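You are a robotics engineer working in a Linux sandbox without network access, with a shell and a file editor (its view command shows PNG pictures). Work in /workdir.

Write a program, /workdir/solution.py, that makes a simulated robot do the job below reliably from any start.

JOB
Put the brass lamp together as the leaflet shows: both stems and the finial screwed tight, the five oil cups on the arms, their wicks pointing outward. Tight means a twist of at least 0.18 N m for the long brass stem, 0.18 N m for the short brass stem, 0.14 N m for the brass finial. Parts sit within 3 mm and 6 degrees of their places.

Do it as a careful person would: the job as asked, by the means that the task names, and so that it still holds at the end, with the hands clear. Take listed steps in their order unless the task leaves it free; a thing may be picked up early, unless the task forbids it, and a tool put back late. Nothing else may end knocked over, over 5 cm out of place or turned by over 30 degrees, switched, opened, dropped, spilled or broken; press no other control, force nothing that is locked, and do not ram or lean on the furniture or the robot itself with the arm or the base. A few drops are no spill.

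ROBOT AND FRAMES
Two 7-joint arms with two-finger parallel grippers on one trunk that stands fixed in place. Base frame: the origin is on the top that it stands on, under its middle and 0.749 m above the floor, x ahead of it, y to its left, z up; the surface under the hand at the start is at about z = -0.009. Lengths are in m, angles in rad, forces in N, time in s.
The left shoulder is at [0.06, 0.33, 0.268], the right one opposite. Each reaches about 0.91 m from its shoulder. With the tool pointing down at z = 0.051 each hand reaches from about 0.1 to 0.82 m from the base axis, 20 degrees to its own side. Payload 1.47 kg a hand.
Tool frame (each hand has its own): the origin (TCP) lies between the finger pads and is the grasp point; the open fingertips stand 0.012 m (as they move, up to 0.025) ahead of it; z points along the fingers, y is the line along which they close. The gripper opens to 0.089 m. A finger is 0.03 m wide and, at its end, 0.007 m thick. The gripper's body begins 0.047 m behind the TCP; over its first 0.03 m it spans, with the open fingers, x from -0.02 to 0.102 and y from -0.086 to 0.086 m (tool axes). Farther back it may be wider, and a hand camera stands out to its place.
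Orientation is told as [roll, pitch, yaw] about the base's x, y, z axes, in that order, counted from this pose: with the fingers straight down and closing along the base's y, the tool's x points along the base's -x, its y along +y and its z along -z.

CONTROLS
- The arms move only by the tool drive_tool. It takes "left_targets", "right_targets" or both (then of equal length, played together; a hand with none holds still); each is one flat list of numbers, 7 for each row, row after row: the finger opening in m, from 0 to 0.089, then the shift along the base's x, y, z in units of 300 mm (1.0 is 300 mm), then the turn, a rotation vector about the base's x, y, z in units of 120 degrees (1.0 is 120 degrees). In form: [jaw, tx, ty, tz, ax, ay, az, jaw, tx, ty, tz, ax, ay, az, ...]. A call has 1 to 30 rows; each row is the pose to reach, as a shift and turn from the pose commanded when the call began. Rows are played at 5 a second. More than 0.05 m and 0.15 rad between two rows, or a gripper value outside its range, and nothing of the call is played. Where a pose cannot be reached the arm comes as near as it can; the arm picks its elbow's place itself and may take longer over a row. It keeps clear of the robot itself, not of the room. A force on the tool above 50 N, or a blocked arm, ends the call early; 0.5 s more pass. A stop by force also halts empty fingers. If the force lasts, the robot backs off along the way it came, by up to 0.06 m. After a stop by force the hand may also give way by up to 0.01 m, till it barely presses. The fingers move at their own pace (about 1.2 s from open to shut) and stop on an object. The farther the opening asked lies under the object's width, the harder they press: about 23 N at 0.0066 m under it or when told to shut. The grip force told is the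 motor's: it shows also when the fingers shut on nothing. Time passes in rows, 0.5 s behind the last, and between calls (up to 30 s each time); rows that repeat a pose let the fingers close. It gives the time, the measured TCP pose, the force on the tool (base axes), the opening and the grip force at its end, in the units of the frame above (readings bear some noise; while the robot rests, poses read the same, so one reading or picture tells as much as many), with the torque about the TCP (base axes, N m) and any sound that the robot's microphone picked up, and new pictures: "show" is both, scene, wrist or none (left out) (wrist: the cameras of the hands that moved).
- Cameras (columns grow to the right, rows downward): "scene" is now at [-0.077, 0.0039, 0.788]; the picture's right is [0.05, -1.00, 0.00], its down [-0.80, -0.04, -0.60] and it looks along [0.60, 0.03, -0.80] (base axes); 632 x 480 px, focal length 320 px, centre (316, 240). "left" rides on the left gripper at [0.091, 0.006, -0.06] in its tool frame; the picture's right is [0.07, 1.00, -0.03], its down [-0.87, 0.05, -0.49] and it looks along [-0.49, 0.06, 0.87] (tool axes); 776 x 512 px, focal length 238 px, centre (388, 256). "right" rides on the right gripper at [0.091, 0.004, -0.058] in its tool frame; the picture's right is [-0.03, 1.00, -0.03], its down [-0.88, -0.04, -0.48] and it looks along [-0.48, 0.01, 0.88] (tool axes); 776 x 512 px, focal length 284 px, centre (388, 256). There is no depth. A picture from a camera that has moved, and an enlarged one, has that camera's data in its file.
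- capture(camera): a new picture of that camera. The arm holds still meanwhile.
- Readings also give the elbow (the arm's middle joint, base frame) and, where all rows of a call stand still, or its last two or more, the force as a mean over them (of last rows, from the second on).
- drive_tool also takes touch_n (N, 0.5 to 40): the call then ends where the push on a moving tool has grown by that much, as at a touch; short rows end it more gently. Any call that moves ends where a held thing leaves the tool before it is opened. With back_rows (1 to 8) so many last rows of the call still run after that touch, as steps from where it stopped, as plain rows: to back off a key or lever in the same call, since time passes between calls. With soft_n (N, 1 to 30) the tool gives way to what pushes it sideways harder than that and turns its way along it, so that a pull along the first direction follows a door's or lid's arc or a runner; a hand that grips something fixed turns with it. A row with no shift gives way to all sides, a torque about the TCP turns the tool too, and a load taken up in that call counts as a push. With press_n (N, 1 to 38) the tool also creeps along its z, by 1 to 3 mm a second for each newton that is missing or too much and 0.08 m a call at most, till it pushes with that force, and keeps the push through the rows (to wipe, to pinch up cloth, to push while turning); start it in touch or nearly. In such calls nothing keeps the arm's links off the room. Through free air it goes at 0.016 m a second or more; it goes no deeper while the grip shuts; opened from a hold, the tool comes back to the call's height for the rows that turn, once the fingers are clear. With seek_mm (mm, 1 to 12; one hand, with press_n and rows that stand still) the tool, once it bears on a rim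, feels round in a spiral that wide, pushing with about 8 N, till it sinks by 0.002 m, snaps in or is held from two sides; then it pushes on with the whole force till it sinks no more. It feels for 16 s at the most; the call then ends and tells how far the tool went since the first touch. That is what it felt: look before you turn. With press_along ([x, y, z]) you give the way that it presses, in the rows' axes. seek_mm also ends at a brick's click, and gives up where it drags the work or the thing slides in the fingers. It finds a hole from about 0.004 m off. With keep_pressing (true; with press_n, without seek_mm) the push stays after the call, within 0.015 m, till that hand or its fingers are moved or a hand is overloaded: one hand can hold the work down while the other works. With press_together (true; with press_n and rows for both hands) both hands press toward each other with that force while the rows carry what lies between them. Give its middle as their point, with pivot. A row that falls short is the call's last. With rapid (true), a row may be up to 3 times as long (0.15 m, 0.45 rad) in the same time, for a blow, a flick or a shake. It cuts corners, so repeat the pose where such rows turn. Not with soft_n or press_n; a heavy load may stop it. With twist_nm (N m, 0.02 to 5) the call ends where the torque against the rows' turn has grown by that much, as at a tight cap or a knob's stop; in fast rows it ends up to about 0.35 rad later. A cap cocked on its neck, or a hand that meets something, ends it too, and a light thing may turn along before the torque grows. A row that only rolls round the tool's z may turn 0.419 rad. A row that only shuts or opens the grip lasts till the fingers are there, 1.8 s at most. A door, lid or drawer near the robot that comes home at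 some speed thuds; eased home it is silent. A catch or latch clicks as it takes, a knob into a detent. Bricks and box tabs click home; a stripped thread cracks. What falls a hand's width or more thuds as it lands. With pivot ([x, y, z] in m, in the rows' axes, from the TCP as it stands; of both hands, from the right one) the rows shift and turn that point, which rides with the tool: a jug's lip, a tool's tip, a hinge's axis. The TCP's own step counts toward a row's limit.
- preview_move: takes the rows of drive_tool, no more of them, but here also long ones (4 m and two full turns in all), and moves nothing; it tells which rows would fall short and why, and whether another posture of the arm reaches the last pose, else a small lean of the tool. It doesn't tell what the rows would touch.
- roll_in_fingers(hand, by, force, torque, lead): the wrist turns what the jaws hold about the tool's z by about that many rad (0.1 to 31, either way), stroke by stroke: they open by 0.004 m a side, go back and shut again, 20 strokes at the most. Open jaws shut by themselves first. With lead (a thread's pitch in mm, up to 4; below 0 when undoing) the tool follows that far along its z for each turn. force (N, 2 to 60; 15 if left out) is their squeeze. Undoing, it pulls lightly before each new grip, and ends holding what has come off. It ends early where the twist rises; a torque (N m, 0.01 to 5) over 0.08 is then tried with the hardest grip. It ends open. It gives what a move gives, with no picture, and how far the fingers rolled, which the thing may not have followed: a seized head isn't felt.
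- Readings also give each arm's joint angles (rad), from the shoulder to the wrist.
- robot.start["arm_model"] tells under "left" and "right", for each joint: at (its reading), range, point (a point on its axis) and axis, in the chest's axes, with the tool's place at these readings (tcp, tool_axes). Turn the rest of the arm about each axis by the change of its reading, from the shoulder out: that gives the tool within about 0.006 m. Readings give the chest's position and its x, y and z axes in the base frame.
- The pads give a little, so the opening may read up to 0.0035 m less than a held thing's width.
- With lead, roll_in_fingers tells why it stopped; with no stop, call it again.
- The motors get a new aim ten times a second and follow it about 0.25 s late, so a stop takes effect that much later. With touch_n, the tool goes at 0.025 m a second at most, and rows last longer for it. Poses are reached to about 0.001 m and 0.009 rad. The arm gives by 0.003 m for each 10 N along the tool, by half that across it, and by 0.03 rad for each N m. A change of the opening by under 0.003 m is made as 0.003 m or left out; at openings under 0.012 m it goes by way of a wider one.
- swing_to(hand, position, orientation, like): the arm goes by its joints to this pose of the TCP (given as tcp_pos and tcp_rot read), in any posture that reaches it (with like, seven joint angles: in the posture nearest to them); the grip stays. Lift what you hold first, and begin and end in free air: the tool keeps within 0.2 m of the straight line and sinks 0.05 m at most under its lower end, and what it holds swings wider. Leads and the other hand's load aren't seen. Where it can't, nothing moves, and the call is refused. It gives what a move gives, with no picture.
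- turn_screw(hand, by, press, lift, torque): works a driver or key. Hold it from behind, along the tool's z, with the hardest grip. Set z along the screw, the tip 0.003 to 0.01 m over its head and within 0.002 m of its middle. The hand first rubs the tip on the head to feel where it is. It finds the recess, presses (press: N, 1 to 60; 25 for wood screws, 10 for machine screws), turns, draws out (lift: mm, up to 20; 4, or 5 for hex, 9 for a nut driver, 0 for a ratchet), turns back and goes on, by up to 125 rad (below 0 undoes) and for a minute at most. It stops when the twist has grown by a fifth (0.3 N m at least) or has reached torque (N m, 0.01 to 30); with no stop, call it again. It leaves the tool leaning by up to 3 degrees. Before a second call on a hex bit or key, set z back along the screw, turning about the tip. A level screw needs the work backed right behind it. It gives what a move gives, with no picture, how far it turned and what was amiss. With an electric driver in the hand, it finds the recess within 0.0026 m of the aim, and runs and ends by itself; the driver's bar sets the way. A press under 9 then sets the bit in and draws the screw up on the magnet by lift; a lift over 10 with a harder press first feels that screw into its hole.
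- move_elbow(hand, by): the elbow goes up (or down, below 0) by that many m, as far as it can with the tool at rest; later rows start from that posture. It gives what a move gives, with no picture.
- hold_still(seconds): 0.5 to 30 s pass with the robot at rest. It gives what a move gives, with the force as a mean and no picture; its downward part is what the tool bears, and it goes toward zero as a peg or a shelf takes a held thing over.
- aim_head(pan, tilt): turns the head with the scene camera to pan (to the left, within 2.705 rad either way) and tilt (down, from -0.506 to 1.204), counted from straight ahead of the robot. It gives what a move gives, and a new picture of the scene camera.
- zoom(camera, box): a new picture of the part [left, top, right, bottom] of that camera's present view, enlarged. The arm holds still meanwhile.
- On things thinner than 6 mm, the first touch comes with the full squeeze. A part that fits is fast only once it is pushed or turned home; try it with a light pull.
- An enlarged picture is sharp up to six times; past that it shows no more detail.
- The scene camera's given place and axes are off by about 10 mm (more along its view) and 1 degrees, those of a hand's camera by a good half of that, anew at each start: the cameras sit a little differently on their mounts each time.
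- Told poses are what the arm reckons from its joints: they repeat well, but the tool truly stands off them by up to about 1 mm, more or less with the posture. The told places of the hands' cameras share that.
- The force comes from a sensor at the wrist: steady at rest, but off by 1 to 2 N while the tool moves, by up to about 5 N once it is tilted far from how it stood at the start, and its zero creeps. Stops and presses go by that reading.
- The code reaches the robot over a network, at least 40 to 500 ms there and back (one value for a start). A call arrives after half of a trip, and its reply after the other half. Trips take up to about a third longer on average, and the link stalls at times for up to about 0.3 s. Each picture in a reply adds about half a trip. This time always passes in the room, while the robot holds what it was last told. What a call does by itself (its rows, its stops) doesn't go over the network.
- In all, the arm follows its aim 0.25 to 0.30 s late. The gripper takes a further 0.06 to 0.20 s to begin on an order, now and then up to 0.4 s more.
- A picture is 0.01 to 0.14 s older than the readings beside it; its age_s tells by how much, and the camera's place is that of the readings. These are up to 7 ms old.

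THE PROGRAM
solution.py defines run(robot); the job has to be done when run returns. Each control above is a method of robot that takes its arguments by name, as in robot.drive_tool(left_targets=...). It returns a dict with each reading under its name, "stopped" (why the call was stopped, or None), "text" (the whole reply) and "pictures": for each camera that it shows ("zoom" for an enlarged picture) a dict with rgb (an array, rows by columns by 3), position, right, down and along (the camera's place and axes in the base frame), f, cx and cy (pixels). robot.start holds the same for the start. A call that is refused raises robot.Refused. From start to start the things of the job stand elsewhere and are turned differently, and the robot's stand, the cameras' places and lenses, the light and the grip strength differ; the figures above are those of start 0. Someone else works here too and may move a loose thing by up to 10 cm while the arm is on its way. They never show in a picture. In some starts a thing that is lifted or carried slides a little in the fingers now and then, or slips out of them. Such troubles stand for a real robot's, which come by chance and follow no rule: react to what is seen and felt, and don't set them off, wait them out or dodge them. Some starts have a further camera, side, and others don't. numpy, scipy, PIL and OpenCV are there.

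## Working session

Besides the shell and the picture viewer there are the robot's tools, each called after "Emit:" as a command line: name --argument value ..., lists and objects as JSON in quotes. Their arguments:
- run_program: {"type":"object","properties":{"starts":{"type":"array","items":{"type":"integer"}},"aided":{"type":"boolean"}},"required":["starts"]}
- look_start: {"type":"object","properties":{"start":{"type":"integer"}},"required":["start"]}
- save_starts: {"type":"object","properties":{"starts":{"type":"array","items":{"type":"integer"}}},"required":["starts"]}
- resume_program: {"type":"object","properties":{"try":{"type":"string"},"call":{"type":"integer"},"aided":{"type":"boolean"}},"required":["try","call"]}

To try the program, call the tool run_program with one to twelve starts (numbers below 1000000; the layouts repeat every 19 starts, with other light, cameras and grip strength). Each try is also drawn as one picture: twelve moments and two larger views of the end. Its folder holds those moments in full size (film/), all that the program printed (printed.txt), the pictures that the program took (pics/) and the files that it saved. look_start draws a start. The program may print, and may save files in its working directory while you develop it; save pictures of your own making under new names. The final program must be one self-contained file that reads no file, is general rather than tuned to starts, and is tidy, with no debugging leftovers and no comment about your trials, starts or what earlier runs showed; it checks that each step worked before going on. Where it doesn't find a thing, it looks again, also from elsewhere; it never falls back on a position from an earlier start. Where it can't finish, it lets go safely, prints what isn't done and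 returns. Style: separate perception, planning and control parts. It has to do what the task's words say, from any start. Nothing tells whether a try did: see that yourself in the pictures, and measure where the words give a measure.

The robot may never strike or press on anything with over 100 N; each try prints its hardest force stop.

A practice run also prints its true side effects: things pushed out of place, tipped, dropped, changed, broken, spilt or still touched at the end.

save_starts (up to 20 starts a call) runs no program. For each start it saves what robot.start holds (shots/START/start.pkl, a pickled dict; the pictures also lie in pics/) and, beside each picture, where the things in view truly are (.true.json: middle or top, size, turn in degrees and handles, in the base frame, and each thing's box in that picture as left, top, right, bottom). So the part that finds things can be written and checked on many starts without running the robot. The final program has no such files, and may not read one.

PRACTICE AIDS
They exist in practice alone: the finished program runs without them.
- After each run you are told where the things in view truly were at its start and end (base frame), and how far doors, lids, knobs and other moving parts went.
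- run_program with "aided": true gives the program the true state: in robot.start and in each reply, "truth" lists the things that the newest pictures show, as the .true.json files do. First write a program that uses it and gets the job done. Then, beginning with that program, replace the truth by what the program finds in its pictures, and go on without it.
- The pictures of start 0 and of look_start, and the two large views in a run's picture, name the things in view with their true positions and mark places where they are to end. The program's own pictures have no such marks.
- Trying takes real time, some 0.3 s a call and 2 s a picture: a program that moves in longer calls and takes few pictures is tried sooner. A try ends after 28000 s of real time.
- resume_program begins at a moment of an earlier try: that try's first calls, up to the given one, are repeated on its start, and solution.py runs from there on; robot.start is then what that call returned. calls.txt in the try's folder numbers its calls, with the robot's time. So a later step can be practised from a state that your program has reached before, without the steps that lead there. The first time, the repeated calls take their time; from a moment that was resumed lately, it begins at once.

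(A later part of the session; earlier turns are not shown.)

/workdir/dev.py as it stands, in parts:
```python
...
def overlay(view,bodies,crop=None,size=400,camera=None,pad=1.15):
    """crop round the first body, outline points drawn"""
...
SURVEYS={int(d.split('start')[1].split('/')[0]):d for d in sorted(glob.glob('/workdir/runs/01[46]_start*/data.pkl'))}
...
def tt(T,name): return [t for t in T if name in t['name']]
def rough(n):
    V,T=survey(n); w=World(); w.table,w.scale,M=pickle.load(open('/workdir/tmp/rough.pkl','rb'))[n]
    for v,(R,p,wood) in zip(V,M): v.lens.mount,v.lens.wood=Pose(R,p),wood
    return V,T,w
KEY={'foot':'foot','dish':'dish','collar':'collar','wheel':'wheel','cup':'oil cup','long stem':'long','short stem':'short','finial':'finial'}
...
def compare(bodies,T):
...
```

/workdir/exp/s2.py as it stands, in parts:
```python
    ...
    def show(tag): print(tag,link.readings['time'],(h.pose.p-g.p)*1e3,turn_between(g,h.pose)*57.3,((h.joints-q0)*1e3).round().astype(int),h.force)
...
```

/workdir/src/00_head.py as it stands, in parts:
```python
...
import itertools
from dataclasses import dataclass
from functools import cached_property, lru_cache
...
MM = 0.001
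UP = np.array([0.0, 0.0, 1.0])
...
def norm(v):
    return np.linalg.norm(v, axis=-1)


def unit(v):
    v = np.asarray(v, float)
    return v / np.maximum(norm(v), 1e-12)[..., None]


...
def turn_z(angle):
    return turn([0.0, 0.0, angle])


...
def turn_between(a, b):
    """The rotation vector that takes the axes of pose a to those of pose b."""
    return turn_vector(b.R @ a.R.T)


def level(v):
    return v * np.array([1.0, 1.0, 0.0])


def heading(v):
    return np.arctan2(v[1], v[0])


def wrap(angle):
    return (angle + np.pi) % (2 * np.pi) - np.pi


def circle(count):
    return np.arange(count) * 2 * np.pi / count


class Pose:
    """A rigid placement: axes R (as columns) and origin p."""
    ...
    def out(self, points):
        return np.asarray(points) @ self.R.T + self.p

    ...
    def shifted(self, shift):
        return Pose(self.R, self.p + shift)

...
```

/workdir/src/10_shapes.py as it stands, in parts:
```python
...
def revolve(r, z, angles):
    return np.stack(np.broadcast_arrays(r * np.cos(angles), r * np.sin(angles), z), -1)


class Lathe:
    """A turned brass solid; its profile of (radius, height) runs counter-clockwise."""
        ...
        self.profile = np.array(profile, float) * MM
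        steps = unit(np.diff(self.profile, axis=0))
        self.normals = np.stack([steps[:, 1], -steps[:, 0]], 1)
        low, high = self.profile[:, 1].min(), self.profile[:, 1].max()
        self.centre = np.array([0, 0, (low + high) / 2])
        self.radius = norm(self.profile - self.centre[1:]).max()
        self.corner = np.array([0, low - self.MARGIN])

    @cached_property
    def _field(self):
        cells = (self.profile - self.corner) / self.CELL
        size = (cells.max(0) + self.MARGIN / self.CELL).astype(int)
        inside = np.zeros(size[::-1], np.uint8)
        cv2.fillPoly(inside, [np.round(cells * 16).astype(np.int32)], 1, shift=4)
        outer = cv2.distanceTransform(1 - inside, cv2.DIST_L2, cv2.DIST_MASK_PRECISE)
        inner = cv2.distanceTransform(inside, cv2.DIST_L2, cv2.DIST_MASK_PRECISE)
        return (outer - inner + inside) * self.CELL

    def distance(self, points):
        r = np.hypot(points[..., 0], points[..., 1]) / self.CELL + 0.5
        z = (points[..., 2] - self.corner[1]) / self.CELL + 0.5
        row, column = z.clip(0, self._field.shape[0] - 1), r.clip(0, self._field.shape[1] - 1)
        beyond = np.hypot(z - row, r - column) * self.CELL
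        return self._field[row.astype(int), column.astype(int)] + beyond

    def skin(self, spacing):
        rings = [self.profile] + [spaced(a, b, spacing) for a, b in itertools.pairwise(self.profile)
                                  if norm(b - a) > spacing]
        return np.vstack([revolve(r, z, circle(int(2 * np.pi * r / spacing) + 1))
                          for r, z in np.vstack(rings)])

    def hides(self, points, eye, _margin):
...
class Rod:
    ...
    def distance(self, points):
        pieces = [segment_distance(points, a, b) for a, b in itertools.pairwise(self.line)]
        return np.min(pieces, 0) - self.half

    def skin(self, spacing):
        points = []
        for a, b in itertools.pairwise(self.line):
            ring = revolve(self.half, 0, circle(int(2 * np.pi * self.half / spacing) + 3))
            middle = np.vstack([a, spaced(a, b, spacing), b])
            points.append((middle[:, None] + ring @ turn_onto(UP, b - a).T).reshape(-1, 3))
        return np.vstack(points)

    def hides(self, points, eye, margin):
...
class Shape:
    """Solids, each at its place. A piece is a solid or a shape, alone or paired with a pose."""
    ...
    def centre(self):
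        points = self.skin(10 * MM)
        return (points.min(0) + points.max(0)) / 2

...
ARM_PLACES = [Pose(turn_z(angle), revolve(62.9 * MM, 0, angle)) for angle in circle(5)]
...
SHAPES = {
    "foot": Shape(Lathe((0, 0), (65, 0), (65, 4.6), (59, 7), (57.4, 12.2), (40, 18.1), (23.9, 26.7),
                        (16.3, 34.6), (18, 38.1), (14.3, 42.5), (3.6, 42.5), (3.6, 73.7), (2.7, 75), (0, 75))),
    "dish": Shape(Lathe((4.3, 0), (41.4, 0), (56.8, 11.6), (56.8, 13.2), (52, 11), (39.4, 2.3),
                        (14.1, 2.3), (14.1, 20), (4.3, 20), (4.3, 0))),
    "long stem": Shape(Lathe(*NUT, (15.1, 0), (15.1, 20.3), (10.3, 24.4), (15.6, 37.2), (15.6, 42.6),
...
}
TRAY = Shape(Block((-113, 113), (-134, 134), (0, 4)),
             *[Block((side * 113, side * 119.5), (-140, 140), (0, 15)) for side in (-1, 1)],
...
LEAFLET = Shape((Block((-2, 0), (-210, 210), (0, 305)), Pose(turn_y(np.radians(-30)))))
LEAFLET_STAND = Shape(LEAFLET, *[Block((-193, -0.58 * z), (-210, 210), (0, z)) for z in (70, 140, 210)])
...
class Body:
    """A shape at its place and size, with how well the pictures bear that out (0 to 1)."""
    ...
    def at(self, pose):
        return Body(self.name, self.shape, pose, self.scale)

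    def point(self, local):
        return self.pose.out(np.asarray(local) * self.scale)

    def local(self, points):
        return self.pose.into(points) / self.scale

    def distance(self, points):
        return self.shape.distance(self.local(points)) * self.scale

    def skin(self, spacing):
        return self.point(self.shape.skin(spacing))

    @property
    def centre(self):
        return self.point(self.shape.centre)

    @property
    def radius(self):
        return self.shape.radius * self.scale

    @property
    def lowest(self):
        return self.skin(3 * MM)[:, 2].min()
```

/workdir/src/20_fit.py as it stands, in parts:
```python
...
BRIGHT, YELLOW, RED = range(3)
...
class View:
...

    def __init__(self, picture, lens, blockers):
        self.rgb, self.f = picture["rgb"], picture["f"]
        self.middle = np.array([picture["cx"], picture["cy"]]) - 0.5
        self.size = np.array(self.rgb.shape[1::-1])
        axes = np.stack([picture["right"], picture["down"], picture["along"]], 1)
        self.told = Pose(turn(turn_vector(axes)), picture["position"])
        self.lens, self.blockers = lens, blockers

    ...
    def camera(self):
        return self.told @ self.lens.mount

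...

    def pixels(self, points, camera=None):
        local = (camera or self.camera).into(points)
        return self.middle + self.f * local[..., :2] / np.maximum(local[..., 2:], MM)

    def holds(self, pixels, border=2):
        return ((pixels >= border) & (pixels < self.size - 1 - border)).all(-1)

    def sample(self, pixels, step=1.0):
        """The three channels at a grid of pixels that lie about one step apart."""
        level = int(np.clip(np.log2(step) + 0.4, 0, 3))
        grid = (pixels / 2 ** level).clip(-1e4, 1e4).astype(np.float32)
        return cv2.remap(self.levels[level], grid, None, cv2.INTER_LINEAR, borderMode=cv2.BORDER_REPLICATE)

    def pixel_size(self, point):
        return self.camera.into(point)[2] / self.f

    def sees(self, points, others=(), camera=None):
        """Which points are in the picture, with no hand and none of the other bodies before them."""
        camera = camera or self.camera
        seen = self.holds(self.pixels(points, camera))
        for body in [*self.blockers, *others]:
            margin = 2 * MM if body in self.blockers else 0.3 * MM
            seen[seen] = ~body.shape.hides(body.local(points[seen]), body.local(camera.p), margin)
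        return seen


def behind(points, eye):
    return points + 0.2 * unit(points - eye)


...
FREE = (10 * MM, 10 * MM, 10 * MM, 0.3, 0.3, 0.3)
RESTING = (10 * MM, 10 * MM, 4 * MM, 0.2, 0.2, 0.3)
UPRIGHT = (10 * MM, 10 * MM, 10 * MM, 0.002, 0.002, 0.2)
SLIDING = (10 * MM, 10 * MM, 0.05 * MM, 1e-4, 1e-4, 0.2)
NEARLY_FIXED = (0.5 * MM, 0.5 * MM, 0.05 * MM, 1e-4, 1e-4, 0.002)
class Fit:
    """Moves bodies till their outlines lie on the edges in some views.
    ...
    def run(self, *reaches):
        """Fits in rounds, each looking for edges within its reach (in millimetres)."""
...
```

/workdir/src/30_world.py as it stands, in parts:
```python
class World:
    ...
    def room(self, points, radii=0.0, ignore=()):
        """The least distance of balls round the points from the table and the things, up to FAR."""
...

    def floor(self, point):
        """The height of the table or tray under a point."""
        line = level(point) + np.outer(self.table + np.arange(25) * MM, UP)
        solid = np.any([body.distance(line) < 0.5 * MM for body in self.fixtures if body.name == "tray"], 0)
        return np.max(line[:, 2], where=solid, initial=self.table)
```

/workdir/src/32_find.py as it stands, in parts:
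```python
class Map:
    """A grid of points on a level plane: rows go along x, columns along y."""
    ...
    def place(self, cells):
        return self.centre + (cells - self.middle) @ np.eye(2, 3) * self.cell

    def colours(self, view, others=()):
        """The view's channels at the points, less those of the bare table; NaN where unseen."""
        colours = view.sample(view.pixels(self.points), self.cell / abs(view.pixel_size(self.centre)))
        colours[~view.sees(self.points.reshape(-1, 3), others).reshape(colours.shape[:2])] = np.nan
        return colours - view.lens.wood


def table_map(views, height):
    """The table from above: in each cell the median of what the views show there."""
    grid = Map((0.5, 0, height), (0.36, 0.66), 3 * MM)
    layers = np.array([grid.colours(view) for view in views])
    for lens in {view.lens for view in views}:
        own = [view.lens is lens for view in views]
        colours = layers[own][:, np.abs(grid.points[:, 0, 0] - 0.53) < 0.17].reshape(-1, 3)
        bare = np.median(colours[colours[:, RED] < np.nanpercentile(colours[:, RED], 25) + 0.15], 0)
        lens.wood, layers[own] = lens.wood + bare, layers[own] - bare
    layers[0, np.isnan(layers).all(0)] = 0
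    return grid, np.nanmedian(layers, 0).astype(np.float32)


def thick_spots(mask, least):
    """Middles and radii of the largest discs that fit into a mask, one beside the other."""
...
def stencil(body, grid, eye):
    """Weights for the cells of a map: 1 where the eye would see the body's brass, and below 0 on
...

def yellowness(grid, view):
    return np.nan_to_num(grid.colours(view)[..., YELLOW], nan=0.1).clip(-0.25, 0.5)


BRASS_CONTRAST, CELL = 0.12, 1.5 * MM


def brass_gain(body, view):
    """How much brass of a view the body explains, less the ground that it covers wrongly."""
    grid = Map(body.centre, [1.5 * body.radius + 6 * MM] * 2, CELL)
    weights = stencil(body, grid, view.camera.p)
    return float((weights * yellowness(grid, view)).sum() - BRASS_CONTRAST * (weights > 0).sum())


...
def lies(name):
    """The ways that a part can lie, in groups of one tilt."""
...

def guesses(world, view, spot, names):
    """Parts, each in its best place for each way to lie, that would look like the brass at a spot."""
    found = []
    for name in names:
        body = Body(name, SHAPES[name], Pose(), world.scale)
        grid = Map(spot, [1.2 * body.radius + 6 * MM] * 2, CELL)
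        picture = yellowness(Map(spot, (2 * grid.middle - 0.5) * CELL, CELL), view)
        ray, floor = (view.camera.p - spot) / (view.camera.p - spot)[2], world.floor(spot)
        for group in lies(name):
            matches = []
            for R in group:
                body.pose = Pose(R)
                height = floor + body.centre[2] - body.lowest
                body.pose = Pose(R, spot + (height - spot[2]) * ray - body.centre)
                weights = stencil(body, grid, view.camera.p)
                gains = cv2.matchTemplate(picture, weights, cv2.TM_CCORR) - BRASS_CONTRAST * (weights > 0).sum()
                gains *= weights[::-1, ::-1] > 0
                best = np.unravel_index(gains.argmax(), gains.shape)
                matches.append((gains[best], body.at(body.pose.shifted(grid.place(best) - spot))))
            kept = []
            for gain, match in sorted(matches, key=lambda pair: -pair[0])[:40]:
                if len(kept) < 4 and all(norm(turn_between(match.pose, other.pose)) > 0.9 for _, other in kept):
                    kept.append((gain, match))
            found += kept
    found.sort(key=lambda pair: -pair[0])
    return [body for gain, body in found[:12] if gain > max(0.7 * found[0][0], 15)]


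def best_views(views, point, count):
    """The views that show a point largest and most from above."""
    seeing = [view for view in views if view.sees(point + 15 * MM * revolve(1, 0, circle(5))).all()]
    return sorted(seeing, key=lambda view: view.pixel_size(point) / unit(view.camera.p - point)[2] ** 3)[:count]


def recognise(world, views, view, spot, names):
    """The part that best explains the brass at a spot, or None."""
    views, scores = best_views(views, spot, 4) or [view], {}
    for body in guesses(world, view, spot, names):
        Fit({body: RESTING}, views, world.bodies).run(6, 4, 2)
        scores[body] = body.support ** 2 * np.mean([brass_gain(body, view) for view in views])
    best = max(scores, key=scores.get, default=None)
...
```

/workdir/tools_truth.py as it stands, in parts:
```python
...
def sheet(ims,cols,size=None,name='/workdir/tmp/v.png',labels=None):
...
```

```bash
cd /workdir && rm -f tmp/v.png && cat > tmp/r2.py <<'E'
DEBUG=0
exec(open('/workdir/dev.py').read())
ims=[]
for n in [27,21,26,30]:
    V,T,w=rough(n)
    g,c=table_map(V,w.table+.012)
    ims.append(np.dstack([c[...,RED]*400+60,c[...,YELLOW]*400+60,c[...,BRIGHT]*150+150]).clip(0,255)[::-1,::-1])
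sheet(ims,2,(700,384))
E
python tmp/r2.py
```

```text
(no output)
```

View /workdir/tmp/v.png

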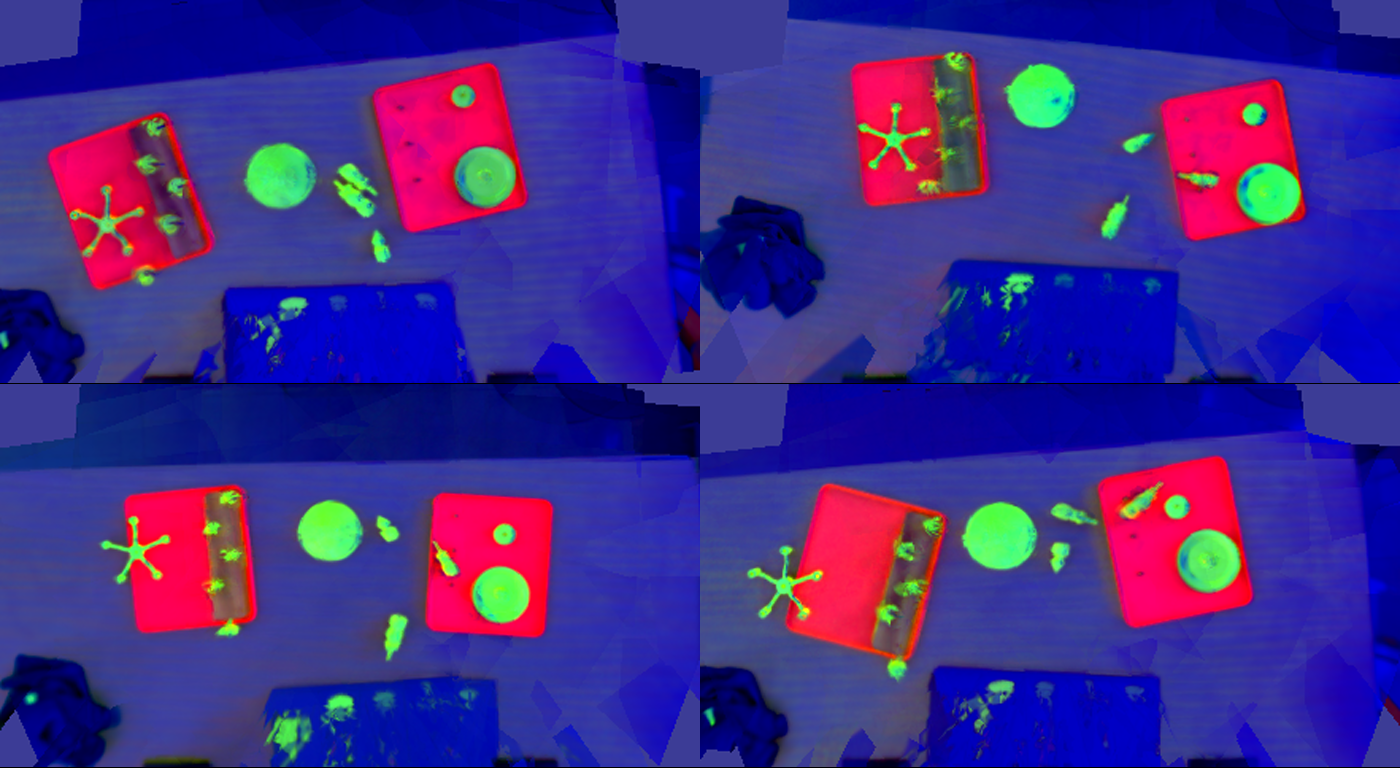

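```bash
cd /workdir && python - <<'E'
import re
p='src/32_find.py'; s=open(p).read()
s=s.replace('''    def colours(self, view, others=()):
        """The view's channels at the points, less those of the bare table; NaN where unseen."""
        colours = view.sample(view.pixels(self.points), self.cell / abs(view.pixel_size(self.centre)))
        colours[~view.sees(self.points.reshape(-1, 3), others).reshape(colours.shape[:2])] = np.nan
        return colours - view.lens.wood
''','''    def colours(self, view):
        """The view's channels at the points, less those of the bare table; NaN where unseen."""
        pixels = view.pixels(self.points).clip(-1e4, 1e4).astype(np.float32)
        colours = view.sample(pixels, self.cell / abs(view.pixel_size(self.centre)))
        colours[cv2.remap(view.free, pixels / view.COARSE, None, cv2.INTER_NEAREST) == 0] = np.nan
        return colours - view.lens.wood

    def yellowness(self, view, known=()):
        """How much like brass the points look, where none of the known bodies accounts for it."""
        yellow = np.nan_to_num(self.colours(view)[..., YELLOW], nan=0.1).clip(-0.25, 0.5)
        brass = yellow > 0.11
        yellow[brass] *= view.sees(self.points[brass], known)
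        return yellow
''')
s=s.replace('''    layers[0, np.isnan(layers).all(0)] = 0
    return grid, np.nanmedian(layers, 0).astype(np.float32)''','''    middle = np.isfinite(layers).sum(0, keepdims=True) // 2
    return grid, np.take_along_axis(np.sort(layers, 0), middle, 0)[0]''')
a=s.index('def yellowness(grid, view):'); b=s.index('BRASS_CONTRAST, CELL')
s=s[:a]+s[b:]
s=s.replace('''def brass_gain(body, view):
    """How much brass of a view the body explains, less the ground that it covers wrongly."""
    grid = Map(body.centre, [1.5 * body.radius + 6 * MM] * 2, CELL)
    weights = stencil(body, grid, view.camera.p)
    return float((weights * yellowness(grid, view)).sum() - BRASS_CONTRAST * (weights > 0).sum())
''','''def brass_gain(body, view, known):
    """How much brass of a view the body explains, less the ground that it covers wrongly."""
    grid = Map(body.centre, [1.5 * body.radius + 6 * MM] * 2, CELL)
    weights = stencil(body, grid, view.camera.p)
    return float((weights * grid.yellowness(view, known)).sum() - BRASS_CONTRAST * (weights > 0).sum())
''')
a=s.index('def guesses('); 
s=s[:a]+'''def guesses(world, view, spot, names):
    """Parts, each in its best place for each way to lie, that would look like the brass at a spot."""
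    found, floor = [], world.floor(spot)
    ray = (view.camera.p - spot) / (view.camera.p - spot)[2]
    for name in names:
        body = Body(name, SHAPES[name], Pose(), world.scale)
        grid = Map(spot, [1.2 * body.radius + 6 * MM] * 2, CELL)
        picture = Map(spot, (2 * grid.middle - 0.5) * CELL, CELL).yellowness(view, world.parts)
        for group in lies(name):
            matches = []
            for R in group:
                body.pose = Pose(R)
                height = floor + body.centre[2] - body.lowest
                body.pose = Pose(R, spot + (height - spot[2]) * ray - body.centre)
                weights = stencil(body, grid, view.camera.p)
                gains = cv2.matchTemplate(picture, weights, cv2.TM_CCORR) - BRASS_CONTRAST * (weights > 0).sum()
                gains *= weights[::-1, ::-1] > 0
                best = np.unravel_index(gains.argmax(), gains.shape)
                matches.append((gains[best], body.at(body.pose.shifted(grid.place(best) - spot))))
            kept = []
            for gain, match in sorted(matches, key=lambda pair: -pair[0])[:40]:
                if len(kept) < 4 and all(norm(turn_between(match.pose, other.pose)) > 0.9 for _, other in kept):
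                    kept.append((gain, match))
            found += kept
    found.sort(key=lambda pair: -pair[0])
    return [body for gain, body in found[:14] if gain > max(0.6 * found[0][0], 12)]


def best_views(views, point, count):
    """The views that show a point largest and most from above."""
    seeing = [view for view in views if view.sees(point + 15 * MM * revolve(1, 0, circle(5))).all()]
    return sorted(seeing, key=lambda view: view.pixel_size(point) / unit(view.camera.p - point)[2] ** 3)[:count]


def recognise(world, views, view, spot, names):
    """The part that best explains the brass at a spot, or None."""
    views, scores = best_views(views, spot, 4) or [view], {}
    for body in guesses(world, view, spot, names):
        Fit({body: RESTING}, views, world.bodies).run(6, 4, 2)
        if body.support > 0.3:
            scores[body] = body.support ** 2 * np.mean([brass_gain(body, view, world.parts) for view in views])
    best = max(scores, key=scores.get, default=None)
    if DEBUG: print('   ',spot.round(3),[(b.name,round(np.degrees(b.pose.tilt)),round(b.support,2),round(scores[b])) for b in sorted(scores,key=scores.get)[::-1][:4]])
    return best if best and scores[best] > 3 else None


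def brass_spots(world, view):
    """Points where a view shows brass that no known body accounts for, with the radius of each patch."""
    eye = view.camera.p
    grid = Map((*eye[:2], world.table + 18 * MM), [0.85 * (eye[2] - world.table)] * 2, 2 * MM)
    known = world.parts + [body for body in world.fixtures if body.name == "leaflet"]
    brass = cv2.morphologyEx(np.uint8(grid.yellowness(view, known) > 0.24), cv2.MORPH_CLOSE, np.ones((3, 3)))
    return [(grid.place(cell), radius * grid.cell) for cell, radius in thick_spots(brass, 6.5 * MM / grid.cell)]


def find_parts(world, views):
    """Adds to the world the parts that it lacks and that the views show."""
    def covered(view, spot):
        ray = spot + np.linspace(-30 * MM, 80 * MM, 45)[:, None] * unit(view.camera.p - spot)
        return any(body.distance(ray).min() < 4 * MM for body in world.parts)

    spots = [(min(radius, 12 * MM) * unit(view.camera.p - spot)[2] ** 6, view, spot) for view in views
             for spot, radius in brass_spots(world, view) if best_views([view], spot, 1)]
    misses = []
    for _, view, spot in sorted(spots, key=lambda entry: -entry[0]):
        if world.lacking and not covered(view, spot) and sum(norm(spot - miss) < 25 * MM for miss in misses) < 2:
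            body = recognise(world, views, view, spot, world.lacking)
            if body:
                world.loose.append(body)
            else:
                misses.append(spot)


def best_outline(grid, picture, depth, yaws):
    """The place where a map's picture steps up most at an outline, and the height of that step.
    The outline is given by a function that tells how deep within it a point lies."""
    window, best = Map((0, 0, 0), (0.25, 0.25), grid.cell), (0.0, None)
    for yaw in yaws:
        inward = depth(*np.moveaxis(window.points @ turn_z(yaw), -1, 0)[:2])
        inside, outside = (inward > 0) & (inward < 10 * MM), (inward < 0) & (inward > -10 * MM)
        steps = cv2.filter2D(np.nan_to_num(picture), -1, inside / inside.sum() - outside / outside.sum(),
                             borderType=cv2.BORDER_CONSTANT)
        cell = np.unravel_index(steps.argmax(), steps.shape)
        if steps[cell] > best[0]:
            best = steps[cell], Pose(turn_z(yaw), level(grid.place(cell)))
    return best


def find_trays(world, views, grid, colours):
    """The red trays, each with the rack or the pegs on it."""
    def depth(x, y):
        return np.minimum(0.1195 * world.scale - np.abs(x), 0.14 * world.scale - np.abs(y))

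    redness = (colours[..., RED] - 0.1).clip(0, 0.2)
    for _ in range(2):
        step, pose = best_outline(grid, redness, depth, circle(180)[:90])
        if DEBUG: print('step',step)
        if step < 0.05:
            break
        tray = Body("tray", TRAY, pose.shifted(world.table * UP), world.scale)
        Fit({tray: SLIDING}, views).run(8, 5, 3)
        redness[tray.distance(grid.points) < 12 * MM] = 0
        fittings = [Body("fitting", shape, tray.pose @ Pose(turn_z(yaw)), world.scale)
                    for shape in (RACK, PEGS) for yaw in (0, np.pi)]
        for fitting in fittings:
            Fit({fitting: NEARLY_FIXED}, views).run(3)
        fitting = max(fittings, key=lambda body: body.support)
        if DEBUG: print('fit',[round(f.support,2) for f in fittings],round(tray.support,2))
        yield Body("tray", Shape(TRAY, fitting.shape), fitting.pose, world.scale)


def find_leaflet(world, views, grid, colours):
    """The leaflet, found by its lower edge: the line where the table gives way to white paper."""
    def depth(x, y):
        return np.where(x > -0.04, np.minimum(-x, 0.21 - np.abs(y)), 1)

    pale = (-colours[..., YELLOW] - colours[..., RED]).clip(0, 0.3)
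    step, pose = best_outline(grid, pale, depth, np.radians(np.arange(-40, 41, 2)))
    if step > 0.05:
        sheet = Body("leaflet", LEAFLET, pose.shifted(world.table * UP))
        Fit({sheet: SLIDING}, views).run(14, 8, 4)
        if DEBUG: print('leaflet',step,sheet.support)
        yield Body("leaflet", LEAFLET_STAND, sheet.pose)


def find_clutter(world, grid, colours):
    """Posts that stand for whatever else lies on the table."""
    wood = ndimage.binary_opening(colours[..., RED] > -0.1, np.ones((7, 7)))
    foreign = (colours[..., RED] < -0.2) & np.maximum.accumulate(wood[::-1])[::-1]
    for body in world.fixtures:
        foreign &= body.distance(grid.points) > (50 if body.name == "leaflet" else 10) * MM
    for cell, radius in thick_spots(foreign, 15 * MM / grid.cell):
        wide = radius * grid.cell / MM + 10
        post = Lathe((0, 0), (wide, 0), (wide, 60), (0.7 * wide, 110), (0, 110))
        yield Body("clutter", Shape(post), Pose(p=level(grid.place(cell)) + world.table * UP))


def find_fixtures(world, views):
    grid, colours = table_map(views, world.table + 10 * MM)
    world.fixtures = [*find_trays(world, views, grid, colours), *find_leaflet(world, views, grid, colours)]
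    world.fixtures += list(find_clutter(world, grid, colours))
'''
open(p,'w').write(s)

p='src/20_fit.py'; s=open(p).read()
s=s.replace('''    def __init__(self, picture, lens, blockers):
''','''    COARSE = 6

    def __init__(self, picture, lens, blockers):
''')
s=s.replace('''    def pixels(self, points, camera=None):''','''    @cached_property
    def free(self):
        """A coarse mask of the picture: 1 where no hand is in the way."""
        pixels = np.indices(self.size // self.COARSE + 1).T * self.COARSE
        rays = np.dstack([(pixels.clip(3, self.size - 4) - self.middle) / self.f, np.ones(pixels.shape[:2])])
        seen = self.sees(self.camera.out(rays.reshape(-1, 3)))
        return cv2.erode(seen.reshape(rays.shape[:2]).astype(np.uint8), np.ones((3, 3)))

    def pixels(self, points, camera=None):''')
s=s.replace('''            seen[seen] = ~body.shape.hides(body.local(points[seen]), body.local(camera.p), margin)
''','''            near = seen & (norm(np.cross(rays, body.centre - camera.p)) < body.radius + 3 * MM)
            if near.any():
                seen[near] = ~body.shape.hides(body.local(points[near]), body.local(camera.p), margin)
''').replace('''        seen = self.holds(self.pixels(points, camera))
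''','''        seen, rays = self.holds(self.pixels(points, camera)), unit(points - camera.p)
''')
open(p,'w').write(s)

p='src/32_find.py'; s=open(p).read()
s=s.replace("view.sees(self.points[brass], known)","view.sees(behind(self.points[brass], view.camera.p), known)")
open(p,'w').write(s)

p='src/30_world.py'; s=open(p).read()
s=s.replace('''    @property
    def bodies(self):
        return self.fixtures + self.loose + self.lamp
''','''    @property
    def parts(self):
        return self.loose + self.lamp

    @property
    def bodies(self):
        return self.fixtures + self.parts

    @property
    def lacking(self):
        return list(KIT - Counter(body.name for body in self.parts))
''')
open(p,'w').write(s)
p='src/10_shapes.py'; s=open(p).read()
s=s.replace('''TRAY = Shape(''','''KIT = Counter(dict.fromkeys(SHAPES, 1) | {"cup": len(ARM_PLACES)})
TRAY = Shape(''',1)
open(p,'w').write(s)
p='src/00_head.py'; s=open(p).read()
s=s.replace("from dataclasses","from collections import Counter\nfrom dataclasses")
open(p,'w').write(s)
E
cat > tmp/r1.py <<'E'
DEBUG=0
exec(open('/workdir/dev.py').read())
DEBUG=len(sys.argv)==2
for n in map(int,sys.argv[1:]) if len(sys.argv)>1 else SURVEYS:
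    V,T,w=rough(n); t=time.time()
    find_fixtures(w,V); t1=time.time()-t
    fx=[]
    for b in w.fixtures:
        if b.name=='clutter': fx.append('cl %s %.0f'%(b.pose.p[:2].round(2),b.shape.solids[0][0].profile[1,0]*1e3)); continue
        c=b.pose.out([-.0965,0,0]) if b.name=='leaflet' else b.pose.p; q=min(tt(T,b.name),key=lambda q:norm(q['centre'][:2]-c[:2]))
        fx.append('%s %.0fmm %.0fdeg %d'%(q['name'][4:8],norm(q['centre'][:2]-c[:2])*1e3,np.degrees(wrap(heading(b.pose.R[:,0])-np.radians(q['yaw']-90*(b.name=='leaflet')))),len(b.shape.solids)))
    find_parts(w,V); t2=time.time()-t
    Fit({b:UPRIGHT if b.name=='foot' else FREE for b in w.loose},V,w.fixtures,calibrate=True).run(4,2.5,1.5,1.5)
    print(n,'%.0f %.0f %.0fs'%(t1,t2,time.time()-t),', '.join(fx),len(w.loose),w.lacking); print('  ',compare(w.loose,T),flush=True)
E
export OMP_NUM_THREADS=1 OPENBLAS_NUM_THREADS=1; (python tmp/r1.py 0 13 21 22 26 > tmp/o1 2>&1 &  python tmp/r1.py 27 29 30 31 35 > tmp/o2 2>&1; wait); cat tmp/o1 tmp/o2
```

```text
0 3 28 30s stem 1mm -0deg 8, cup  1mm -0deg 6, s la 595mm 6deg 4, cl [0.28 0.58] 75, cl [ 0.18 -0.1 ] 32, cl [ 0.16 -0.49] 31 11 ['cup']
   foo 0.1/0 lon 0.8/-1 dis 1.3/1 fin 0.8/-0 sho 1.3/-0 col 2.1/1 cup 1.0/3 cup 0.7/7 !![-0.4  0.6 -0.3] cup 17.7/166 !![-1.8  2.  17.5] whe 1.9/0 cup 1.4/1
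13 2 21 23s stem 1mm -0deg 8, cup  2mm 0deg 6, s la 609mm -4deg 4, cl [0.29 0.61] 67, cl [0.39 0.63] 40 11 ['wheel']
   dis 2.2/1 foo 0.6/0 lon 1.5/0 col 1.3/1 fin 0.9/1 sho 0.8/1 cup 0.9/1 cup 0.6/0 cup 1.0/0 cup 0.8/0 cup 0.8/-3
21 2 22 24s stem 2mm -0deg 8, cup  1mm -0deg 6, s la 611mm 0deg 4, cl [0.36 0.52] 78, cl [ 0.27 -0.1 ] 59, cl [ 0.18 -0.14] 57, cl [ 0.24 -0.  ] 57, cl [0.21 0.14] 49, cl [ 0.25 -0.2 ] 49, cl [ 0.17 -0.63] 42, cl [0.18 0.08] 39, cl [0.34 0.64] 37, cl [0.46 0.58] 35, cl [ 0.16 -0.06] 34, cl [0.34 0.11] 32, cl [ 0.15 -0.01] 28, cl [0.35 0.16] 28, cl [0.34 0.01] 27, cl [0.3  0.15] 26, cl [ 0.33 -0.17] 26 12 []
   col 1.6/5 !![-1.6  0.   0.3] foo 1.1/1 whe 0.7/0 lon 1.6/0 dis 4.7/5 !![0.9 0.  4.6] sho 1.3/1 cup 1.0/2 cup 0.5/2 cup 1.8/2 cup 2.1/2 fin 1.0/-2 cup 1.1/5 !![-0.8 -0.7 -0.2]
22 2 22 25s stem 0mm -1deg 8, cup  1mm -0deg 6, s la 717mm 17deg 4, cl [0.31 0.54] 78, cl [0.42 0.59] 38 11 ['short stem']
   col 1.6/4 foo 1.6/0 whe 1.6/0 dis 0.8/2 lon 1.0/-1 fin 122.2/-6 !![-35.6 116.8  -2.1] cup 1.1/-2 cup 0.5/1 cup 1.0/1 cup 0.8/3 cup 0.7/2
26 2 19 21s stem 1mm -1deg 8, cup  6mm -0deg 6, s la 671mm -6deg 4, cl [0.21 0.55] 80, cl [0.32 0.61] 35 12 []
   dis 1.1/1 cup 18.0/165 !![ 1.5  2.  17.8] cup 0.6/1 whe 0.8/178 !![-0.4  0.7 -0.2] foo 0.9/0 fin 0.9/1 col 0.8/2 lon 0.5/-0 cup 0.6/3 cup 1.4/1 cup 0.6/2 sho 0.5/1
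27 2 21 23s stem 0mm 0deg 8, cup  1mm 0deg 6, s la 638mm -9deg 4, cl [0.26 0.61] 59, cl [0.18 0.57] 48 12 []
   foo 1.3/0 lon 1.6/1 dis 0.3/0 sho 1.6/-2 fin 1.9/0 col 1.0/1 cup 0.3/6 !![ 0.2  0.2 -0.1] cup 0.3/1 cup 0.6/5 !![-0.2  0.5  0.3] cup 1.6/6 !![-0.5 -0.5  1.4] whe 0.5/0 cup 0.7/5 !![ 0.3 -0.3 -0.6]
29 2 21 23s stem 1mm -0deg 8, cup  0mm 0deg 6, s la 704mm 10deg 4, cl [0.28 0.57] 78, cl [ 0.18 -0.12] 55, cl [ 0.18 -0.03] 52, cl [0.21 0.1 ] 47, cl [0.38 0.62] 42, cl [0.18 0.2 ] 33, cl [0.29 0.22] 32, cl [0.27 0.  ] 31, cl [0.29 0.17] 31, cl [ 0.26 -0.09] 29, cl [0.28 0.08] 29, cl [ 0.2  -0.56] 26, cl [ 0.24 -0.58] 26, cl [0.15 0.25] 25 12 []
   cup 0.9/0 lon 1.1/-0 fin 0.5/-2 foo 1.2/0 whe 1.1/0 col 1.2/3 cup 0.8/0 cup 20.4/156 !![-3.6  1.1 20.1] sho 0.7/1 cup 1.0/2 dis 1.8/2 cup 0.5/0
30 2 20 22s stem 1mm 0deg 8, cup  0mm 0deg 6, s la 617mm -6deg 4, cl [0.23 0.58] 59, cl [0.3  0.64] 34, cl [0.15 0.54] 26 12 []
   col 2.8/2 !![-0.2 -1.9  2. ] foo 1.5/0 sho 2.5/-1 !![ 0.2 -2.2 -1.2] lon 2.0/-1 dis 3.0/1 !![ 0.5 -1.8  2.4] cup 0.8/2 fin 2.3/-0 cup 0.7/0 cup 0.9/1 whe 1.9/-0 cup 1.1/1 cup 11.1/-2 !![ -1.5  -2.7 -10.7]
31 2 19 21s stem 1mm 0deg 8, cup  0mm 0deg 6, s la 678mm 5deg 4, cl [0.19 0.48] 60, cl [0.28 0.49] 58, cl [ 0.18 -0.06] 56, cl [0.24 0.58] 53, cl [0.19 0.03] 46, cl [ 0.18 -0.18] 45, cl [0.26 0.13] 34, cl [0.16 0.14] 33, cl [ 0.24 -0.13] 33, cl [0.27 0.18] 31, cl [0.26 0.03] 30, cl [0.34 0.55] 30, cl [0.15 0.09] 28, cl [0.15 0.2 ] 28 12 []
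   foo 0.6/0 col 1.1/1 whe 1.7/0 cup 1.0/1 fin 0.3/-2 cup 0.9/1 cup 1.2/0 cup 0.7/1 sho 0.9/-0 cup 23.2/171 !![ 1.4  0.1 23.1] lon 0.1/0 dis 2.0/1
35 2 20 22s stem 1mm 0deg 8, cup  1mm -0deg 6, s la 652mm 7deg 4, cl [0.29 0.54] 69, cl [ 0.19 -0.12] 55, cl [ 0.18 -0.62] 47, cl [ 0.18 -0.21] 47, cl [0.38 0.59] 44, cl [ 0.18 -0.46] 42, cl [0.17 0.1 ] 39, cl [ 0.2  -0.01] 34, cl [0.27 0.64] 34, cl [0.28 0.13] 29, cl [0.15 0.02] 28, cl [0.33 0.64] 27, cl [ 0.28 -0.1 ] 26, cl [ 0.28 -0.16] 25 12 []
   foo 1.8/0 cup 1.3/1 col 1.0/1 lon 1.6/0 cup 1.2/3 sho 0.7/-1 cup 1.3/2 whe 2.3/1 fin 1.5/-1 cup 8.6/3 !![-1.8 -3.7 -7.5] cup 0.6/2 dis 1.9/2
```

```bash
cd /workdir && python - <<'E'
p='src/32_find.py'; s=open(p).read()
s=s.replace('''    redness = (colours[..., RED] - 0.1).clip(0, 0.2)''','''    redness = (colours[..., RED] - 0.2).clip(-0.1, 0.1)''')
s=s.replace('''    pale = (-colours[..., YELLOW] - colours[..., RED]).clip(0, 0.3)''','''    pale = (-colours[..., YELLOW] - colours[..., RED] - 0.15).clip(-0.15, 0.15)''')
s=s.replace('''    found, floor = [], world.floor(spot)
''','''    found, floor = [], world.floor(spot)
    seat = max(world.floor(spot, 15 * MM) - PEG * world.scale, world.table)
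''')
s=s.replace('''                height = floor + body.centre[2] - body.lowest
''','''                height = (seat if name == "cup" and R[2, 2] > 0.99 else floor) + body.centre[2] - body.lowest
''')
s=s.replace('''            scores[body] = body.support ** 2 * np.mean([brass_gain(body, view, world.parts) for view in views])
''','''            gain = np.mean([brass_gain(body, view, world.parts) for view in views])
            scores[body] = body.support ** 2 * gain * likelihood(world, body)
''')
s=s.replace('''def recognise(world''','''def likelihood(world, body):
    """Near 1 for a part that rests on something; less if it floats or lies upside down."""
    gap = max(world.room(body.skin(3 * MM)) - 3 * MM, 0)
    return np.exp(-gap / (4 * MM)) * (0.6 if body.pose.tilt > 2.4 else 1)


def recognise(world''')
open(p,'w').write(s)
p='src/30_world.py'; s=open(p).read()
a=s.index('    def floor(')
s=s[:a]+'''    def floor(self, point, radius=0.0):
        """The greatest height of the table and the trays on a circle round a point."""
        lines = level(point) + revolve(radius, self.table + np.arange(25)[:, None] * MM, circle(8))
        solid = [body.distance(lines) < 0.5 * MM for body in self.fixtures if body.name == "tray"]
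        return np.max(lines[..., 2], where=np.any(solid, 0), initial=self.table)
'''
open(p,'w').write(s)
p='src/10_shapes.py'; s=open(p).read()
s=s.replace('''KIT = ''','''PEG = 10.9 * MM
KIT = ''',1)
open(p,'w').write(s)
E
export OMP_NUM_THREADS=1 OPENBLAS_NUM_THREADS=1; (python tmp/r1.py 0 13 21 22 26 > tmp/o1 2>&1 &  python tmp/r1.py 27 29 30 31 35 > tmp/o2 2>&1; wait); cat tmp/o1 tmp/o2
```

```text
0 3 21 24s stem 1mm -0deg 8, cup  1mm -0deg 6, s la 3mm 0deg 4, cl [0.28 0.58] 75, cl [ 0.16 -0.49] 31 12 []
   foo 0.1/0 lon 0.8/-1 dis 1.3/1 fin 0.8/0 sho 1.3/-0 cup 1.0/6 !![-0.2  0.3 -1. ] col 2.1/1 cup 0.6/3 cup 0.8/7 !![-0.4  0.5 -0.4] cup 1.4/4 whe 1.9/0 cup 1.3/1
13 3 21 23s stem 1mm -0deg 8, cup  2mm 0deg 6, s la 3mm 0deg 4, cl [0.29 0.61] 67, cl [0.39 0.63] 40 11 ['wheel']
   dis 2.2/1 foo 0.6/0 sho 0.7/0 lon 1.5/0 col 1.0/1 fin 0.8/1 cup 0.9/1 cup 0.5/0 cup 1.0/0 cup 0.8/0 cup 0.8/-3
21 3 22 25s stem 2mm -0deg 8, cup  1mm -0deg 6, s la 3mm -0deg 4, cl [0.36 0.52] 78, cl [ 0.17 -0.63] 42, cl [0.34 0.64] 37, cl [0.46 0.58] 35 12 []
   col 1.7/5 !![-1.7  0.   0.1] foo 1.3/1 whe 0.6/0 lon 1.4/0 dis 4.6/5 !![0.8 0.1 4.6] sho 1.2/0 cup 1.0/4 !![-0.4 -0.8 -0.4] cup 0.1/2 cup 1.5/2 cup 1.9/2 fin 1.0/-2 cup 0.8/2
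22 3 23 26s stem 0mm -1deg 8, cup  1mm -0deg 6, s la 3mm 0deg 4, cl [0.31 0.54] 78, cl [0.42 0.59] 38 11 ['short stem']
   col 1.5/3 foo 1.6/1 whe 1.6/0 dis 0.8/2 lon 1.1/-1 fin 122.1/-5 !![-35.7 116.7  -2.3] cup 1.1/-2 cup 0.5/1 cup 1.0/1 cup 0.6/2 cup 0.6/2
26 3 20 23s stem 1mm -1deg 8, cup  6mm -0deg 6, s la 2mm -0deg 4, cl [0.21 0.55] 80, cl [0.32 0.61] 35 12 []
   dis 1.1/1 cup 18.1/166 !![ 1.6  1.9 18. ] cup 0.9/3 whe 0.7/-1 foo 0.8/0 fin 0.8/1 col 0.8/2 lon 0.5/-0 cup 0.5/2 cup 1.3/1 cup 0.7/2 sho 0.5/1
27 3 21 23s stem 0mm 0deg 8, cup  1mm 0deg 6, s la 3mm 0deg 4, cl [0.26 0.61] 59, cl [0.18 0.57] 48 12 []
   foo 1.2/0 lon 1.6/1 dis 0.3/0 sho 1.5/-2 fin 1.9/0 col 0.9/1 cup 0.3/6 !![ 0.2  0.2 -0.2] cup 0.4/1 cup 1.6/4 cup 1.1/4 !![-0.3 -0.3  1. ] whe 0.4/0 cup 0.6/5 !![ 0.4 -0.1 -0.5]
29 3 23 25s stem 1mm -0deg 8, cup  0mm 0deg 6, s la 4mm 0deg 4, cl [0.28 0.57] 78, cl [0.38 0.62] 42, cl [ 0.2  -0.56] 26, cl [ 0.24 -0.58] 26 12 []
   cup 0.9/0 lon 1.1/-0 fin 0.5/-2 foo 1.2/0 whe 1.1/0 col 1.2/3 cup 0.8/0 cup 0.7/0 sho 0.7/1 cup 1.0/2 dis 1.8/2 cup 0.5/1
30 3 22 24s stem 1mm 0deg 8, cup  0mm 0deg 6, s la 4mm 0deg 4, cl [0.23 0.58] 59, cl [0.3  0.64] 34, cl [0.15 0.54] 26 12 []
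   col 2.8/2 !![-0.2 -1.9  2. ] foo 1.6/0 sho 2.5/-1 !![ 0.2 -2.2 -1.2] lon 2.0/-1 dis 3.0/1 !![ 0.5 -1.8  2.3] cup 0.8/2 fin 2.3/-0 cup 0.7/0 cup 1.0/1 whe 1.8/-0 cup 1.1/1 cup 11.2/-2 !![ -1.5  -2.6 -10.8]
31 3 21 23s stem 1mm 0deg 8, cup  0mm 0deg 6, s la 1mm 0deg 4, cl [0.19 0.48] 60, cl [0.28 0.49] 58, cl [0.24 0.58] 53, cl [0.34 0.55] 30 12 []
   foo 0.6/0 col 1.2/1 whe 1.7/0 cup 1.0/0 fin 0.3/-2 cup 0.9/1 cup 1.1/0 cup 0.7/1 sho 0.9/-0 cup 1.1/0 lon 0.1/0 dis 2.0/1
35 3 22 24s stem 1mm 0deg 8, cup  1mm -0deg 6, s la 4mm -0deg 4, cl [0.29 0.54] 69, cl [ 0.18 -0.62] 47, cl [0.38 0.59] 44, cl [ 0.18 -0.46] 42, cl [0.27 0.64] 34, cl [0.33 0.64] 27 12 []
   foo 1.7/0 cup 1.4/1 col 1.0/1 lon 1.5/0 cup 1.2/3 sho 0.6/-1 cup 1.4/2 whe 2.3/0 fin 1.4/-1 cup 1.1/0 cup 0.7/1 dis 2.0/2
```

```bash
cd /workdir && export OMP_NUM_THREADS=1 OPENBLAS_NUM_THREADS=1; (python tmp/r1.py 13 > tmp/o1 2>&1 &  python tmp/r1.py 22 > tmp/o2 2>&1; wait);  (python tmp/r1.py 26 > tmp/o3 2>&1 &  python tmp/r1.py 30 > tmp/o4 2>&1; wait); cat tmp/o1 tmp/o2 tmp/o3 tmp/o4 | grep '^    \[' | cut -c1-170
```

```text
    [ 0.463 -0.258  0.013] [('dish', 1, 0.7, 825), ('dish', 179, 0.56, 161), ('foot', 1, 0.34, 159)]
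    [0.625 0.101 0.013] [('foot', 0, 0.6, 269)]
    [ 0.672 -0.208  0.013] [('short stem', 93, 0.48, 67), ('finial', 93, 0.4, 31)]
    [ 0.485 -0.039  0.013] [('long stem', 89, 0.53, 49)]
    [ 0.654 -0.264  0.013] [('collar', 1, 0.64, 132)]
    [ 0.578 -0.029  0.013] [('finial', 98, 0.59, 39)]
    [0.578 0.24  0.013] [('cup', 1, 0.6, 57), ('cup', 6, 0.5, 35), ('cup', 8, 0.46, 25), ('cup', 26, 0.41, 24)]
    [0.716 0.28  0.013] [('cup', 0, 0.56, 52), ('cup', 11, 0.4, 24), ('cup', 28, 0.34, 15), ('cup', 16, 0.38, 15)]
    [0.542 0.263 0.013] [('cup', 1, 0.59, 55), ('cup', 1, 0.59, 54), ('cup', 15, 0.45, 25), ('cup', 27, 0.4, 21)]
    [0.632 0.306 0.013] [('cup', 0, 0.62, 64), ('cup', 1, 0.62, 63), ('cup', 0, 0.61, 63), ('cup', 7, 0.54, 48)]
    [0.445 0.341 0.013] [('cup', 44, 0.58, 49), ('cup', 41, 0.54, 42), ('cup', 12, 0.41, 17), ('cup', 43, 0.43, 14)]
    [ 0.573 -0.349  0.007] [('collar', 6, 0.48, 51)]
    [0.457 0.034 0.007] [('foot', 1, 0.5, 247)]
    [0.59  0.306 0.007] [('wheel', 0, 0.64, 224), ('wheel', 180, 0.58, 104)]
    [ 0.459 -0.331  0.007] [('dish', 1, 0.6, 432), ('dish', 179, 0.56, 59)]
    [ 0.431 -0.114  0.007] [('long stem', 87, 0.44, 40)]
    [ 0.495 -0.136  0.007] [('finial', 91, 0.44, 21), ('short stem', 91, 0.37, 19)]
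    [0.458 0.245 0.007] [('cup', 28, 0.58, 43), ('cup', 28, 0.58, 43), ('cup', 12, 0.42, 17), ('cup', 22, 0.42, 17)]
    [ 0.525 -0.247  0.007] []
    [0.608 0.23  0.007] [('cup', 1, 0.61, 45), ('cup', 3, 0.59, 40), ('cup', 23, 0.49, 26), ('cup', 10, 0.51, 20)]
    [0.686 0.204 0.007] [('cup', 1, 0.56, 41), ('cup', 7, 0.53, 37), ('cup', 28, 0.44, 20), ('cup', 20, 0.44, 15)]
    [ 0.523 -0.243  0.007] []
    [0.53  0.209 0.007] [('cup', 0, 0.6, 50), ('cup', 0, 0.59, 47), ('cup', 2, 0.59, 47), ('cup', 26, 0.49, 24)]
    [0.562 0.188 0.007] [('cup', 4, 0.59, 43), ('cup', 3, 0.58, 42), ('cup', 24, 0.49, 24), ('cup', 34, 0.43, 20)]
    [ 0.464 -0.284  0.01 ] [('dish', 0, 0.73, 776), ('foot', 3, 0.37, 207), ('dish', 179, 0.61, 93)]
    [0.643 0.227 0.01 ] [('cup', 170, 0.44, 10), ('cup', 25, 0.4, 10), ('cup', 39, 0.36, 10), ('cup', 174, 0.4, 10)]
    [0.486 0.246 0.01 ] [('cup', 1, 0.58, 36), ('cup', 7, 0.52, 24), ('collar', 8, 0.31, 12), ('cup', 27, 0.39, 11)]
    [0.545 0.403 0.01 ] [('wheel', 3, 0.47, 93), ('wheel', 178, 0.52, 74)]
    [0.584 0.06  0.01 ] [('foot', 0, 0.57, 418)]
    [ 0.581 -0.076  0.01 ] [('finial', 99, 0.57, 49)]
    [ 0.578 -0.293  0.01 ] [('collar', 1, 0.7, 133)]
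    [ 0.413 -0.088  0.01 ] [('long stem', 88, 0.55, 90)]
    [0.581 0.261 0.01 ] [('cup', 2, 0.55, 36), ('cup', 7, 0.54, 33), ('cup', 4, 0.52, 32), ('cup', 26, 0.41, 16)]
    [0.4  0.22 0.01] [('cup', 65, 0.48, 25), ('cup', 65, 0.44, 20), ('cup', 64, 0.43, 19), ('cup', 65, 0.43, 19)]
    [0.544 0.214 0.01 ] [('cup', 1, 0.53, 30), ('cup', 3, 0.53, 28), ('cup', 6, 0.52, 28), ('cup', 25, 0.43, 14)]
    [ 0.516 -0.186  0.01 ] [('short stem', 92, 0.58, 106)]
    [ 0.629 -0.236  0.014] [('collar', 2, 0.47, 66)]
    [0.613 0.077 0.014] [('foot', 0, 0.57, 416)]
    [ 0.611 -0.053  0.014] [('short stem', 90, 0.47, 38), ('finial', 91, 0.39, 17)]
    [ 0.637 -0.172  0.014] [('long stem', 90, 0.44, 67)]
    [ 0.527 -0.3    0.014] [('dish', 0, 0.63, 490), ('dish', 180, 0.57, 124)]
    [0.431 0.316 0.014] [('cup', 3, 0.59, 46), ('cup', 6, 0.57, 39), ('cup', 7, 0.51, 32), ('cup', 29, 0.4, 15)]
    [ 0.548 -0.022  0.014] [('finial', 97, 0.53, 43)]
    [0.491 0.262 0.014] [('cup', 1, 0.58, 48), ('cup', 2, 0.58, 47), ('cup', 23, 0.44, 16), ('cup', 39, 0.39, 15)]
    [0.577 0.227 0.014] [('cup', 1, 0.56, 49), ('cup', 5, 0.44, 27), ('cup', 25, 0.41, 20), ('cup', 13, 0.43, 20)]
    [0.48  0.502 0.014] [('wheel', 4, 0.63, 183), ('wheel', 176, 0.51, 62)]
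    [0.563 0.274 0.014] [('cup', 2, 0.58, 49), ('cup', 2, 0.58, 49), ('cup', 29, 0.45, 24), ('cup', 28, 0.41, 18)]
    [0.327 0.286 0.014] [('cup', 88, 0.45, 24), ('cup', 88, 0.4, 22), ('cup', 98, 0.33, 13), ('cup', 170, 0.33, 8)]
```

```bash
cd /workdir && rm -f tmp/v.png && cat > tmp/r2.py <<'E'
DEBUG=0
exec(open('/workdir/dev.py').read())
ims=[];lab=[]
for n,spot,name in [(22,[0.495,-0.136,.007],'short stem'),(26,[0.643,0.227,0.01],'cup'),(30,[0.327,0.286,.014],'cup'),(21,None,'dish')]:
    V,T,w=rough(n); find_fixtures(w,V)
    spot=np.array(spot or tt(T,'dish')[0]['centre'])
    vs=best_views(V,spot,4)
    b=recognise(w,V,vs[0],spot,[name])
    print(n,b and compare([b],T),b and b.support, w.table,w.scale, min(tt(T,KEY[name]),key=lambda t:norm(t['centre']-spot)))
    for v in (vs*4)[:4]:
        ims.append(overlay(v,[b] if b else [],crop=(b.centre,b.radius*1.3) if b else (spot,.05),size=330)); lab.append(n)
sheet(ims,4,labels=lab)
E
python tmp/r2.py
```

```text
22 sho 2.2/-1 0.3700688334101385 -0.010714102578247165 0.9141290315382958 {'name': 'short brass stem', 'centre': [0.506, -0.115, 0.003], 'size': [0.026, 0.026, 0.071], 'yaw': 72.0, 'tilt': 92, 'foot_top_z': [-0.012, 0.017]}
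26 cup 1.7/3 0.5256637644224057 -0.008425326541802483 0.9212374669334243 {'name': 'brass oil cup', 'centre': [0.642, 0.223, 0.014], 'size': [0.04, 0.029, 0.028], 'yaw': -84.0, 'tilt': 0, 'foot_top_z': [0.0, 0.028]}
30 cup 10.7/-2 !![ -1.5  -2.7 -10.3] 0.44660229104720756 -0.0037511186945608276 1.0169678170255712 {'name': 'brass oil cup', 'centre': [0.337, 0.288, 0.018], 'size': [0.044, 0.032, 0.031], 'yaw': 77.0, 'tilt': 91, 'foot_top_z': [-0.008, 0.044]}
21 dis 6.3/0 !![-0.3  0.4  6.3] 0.5495268283024686 -0.011735175183388121 0.9553805434289232 {'name': 'brass drip dish', 'centre': [0.5, -0.409, 0.005], 'size': [0.109, 0.109, 0.019], 'yaw': 73.0, 'tilt': 0, 'foot_top_z': [-0.005, 0.014]}
```

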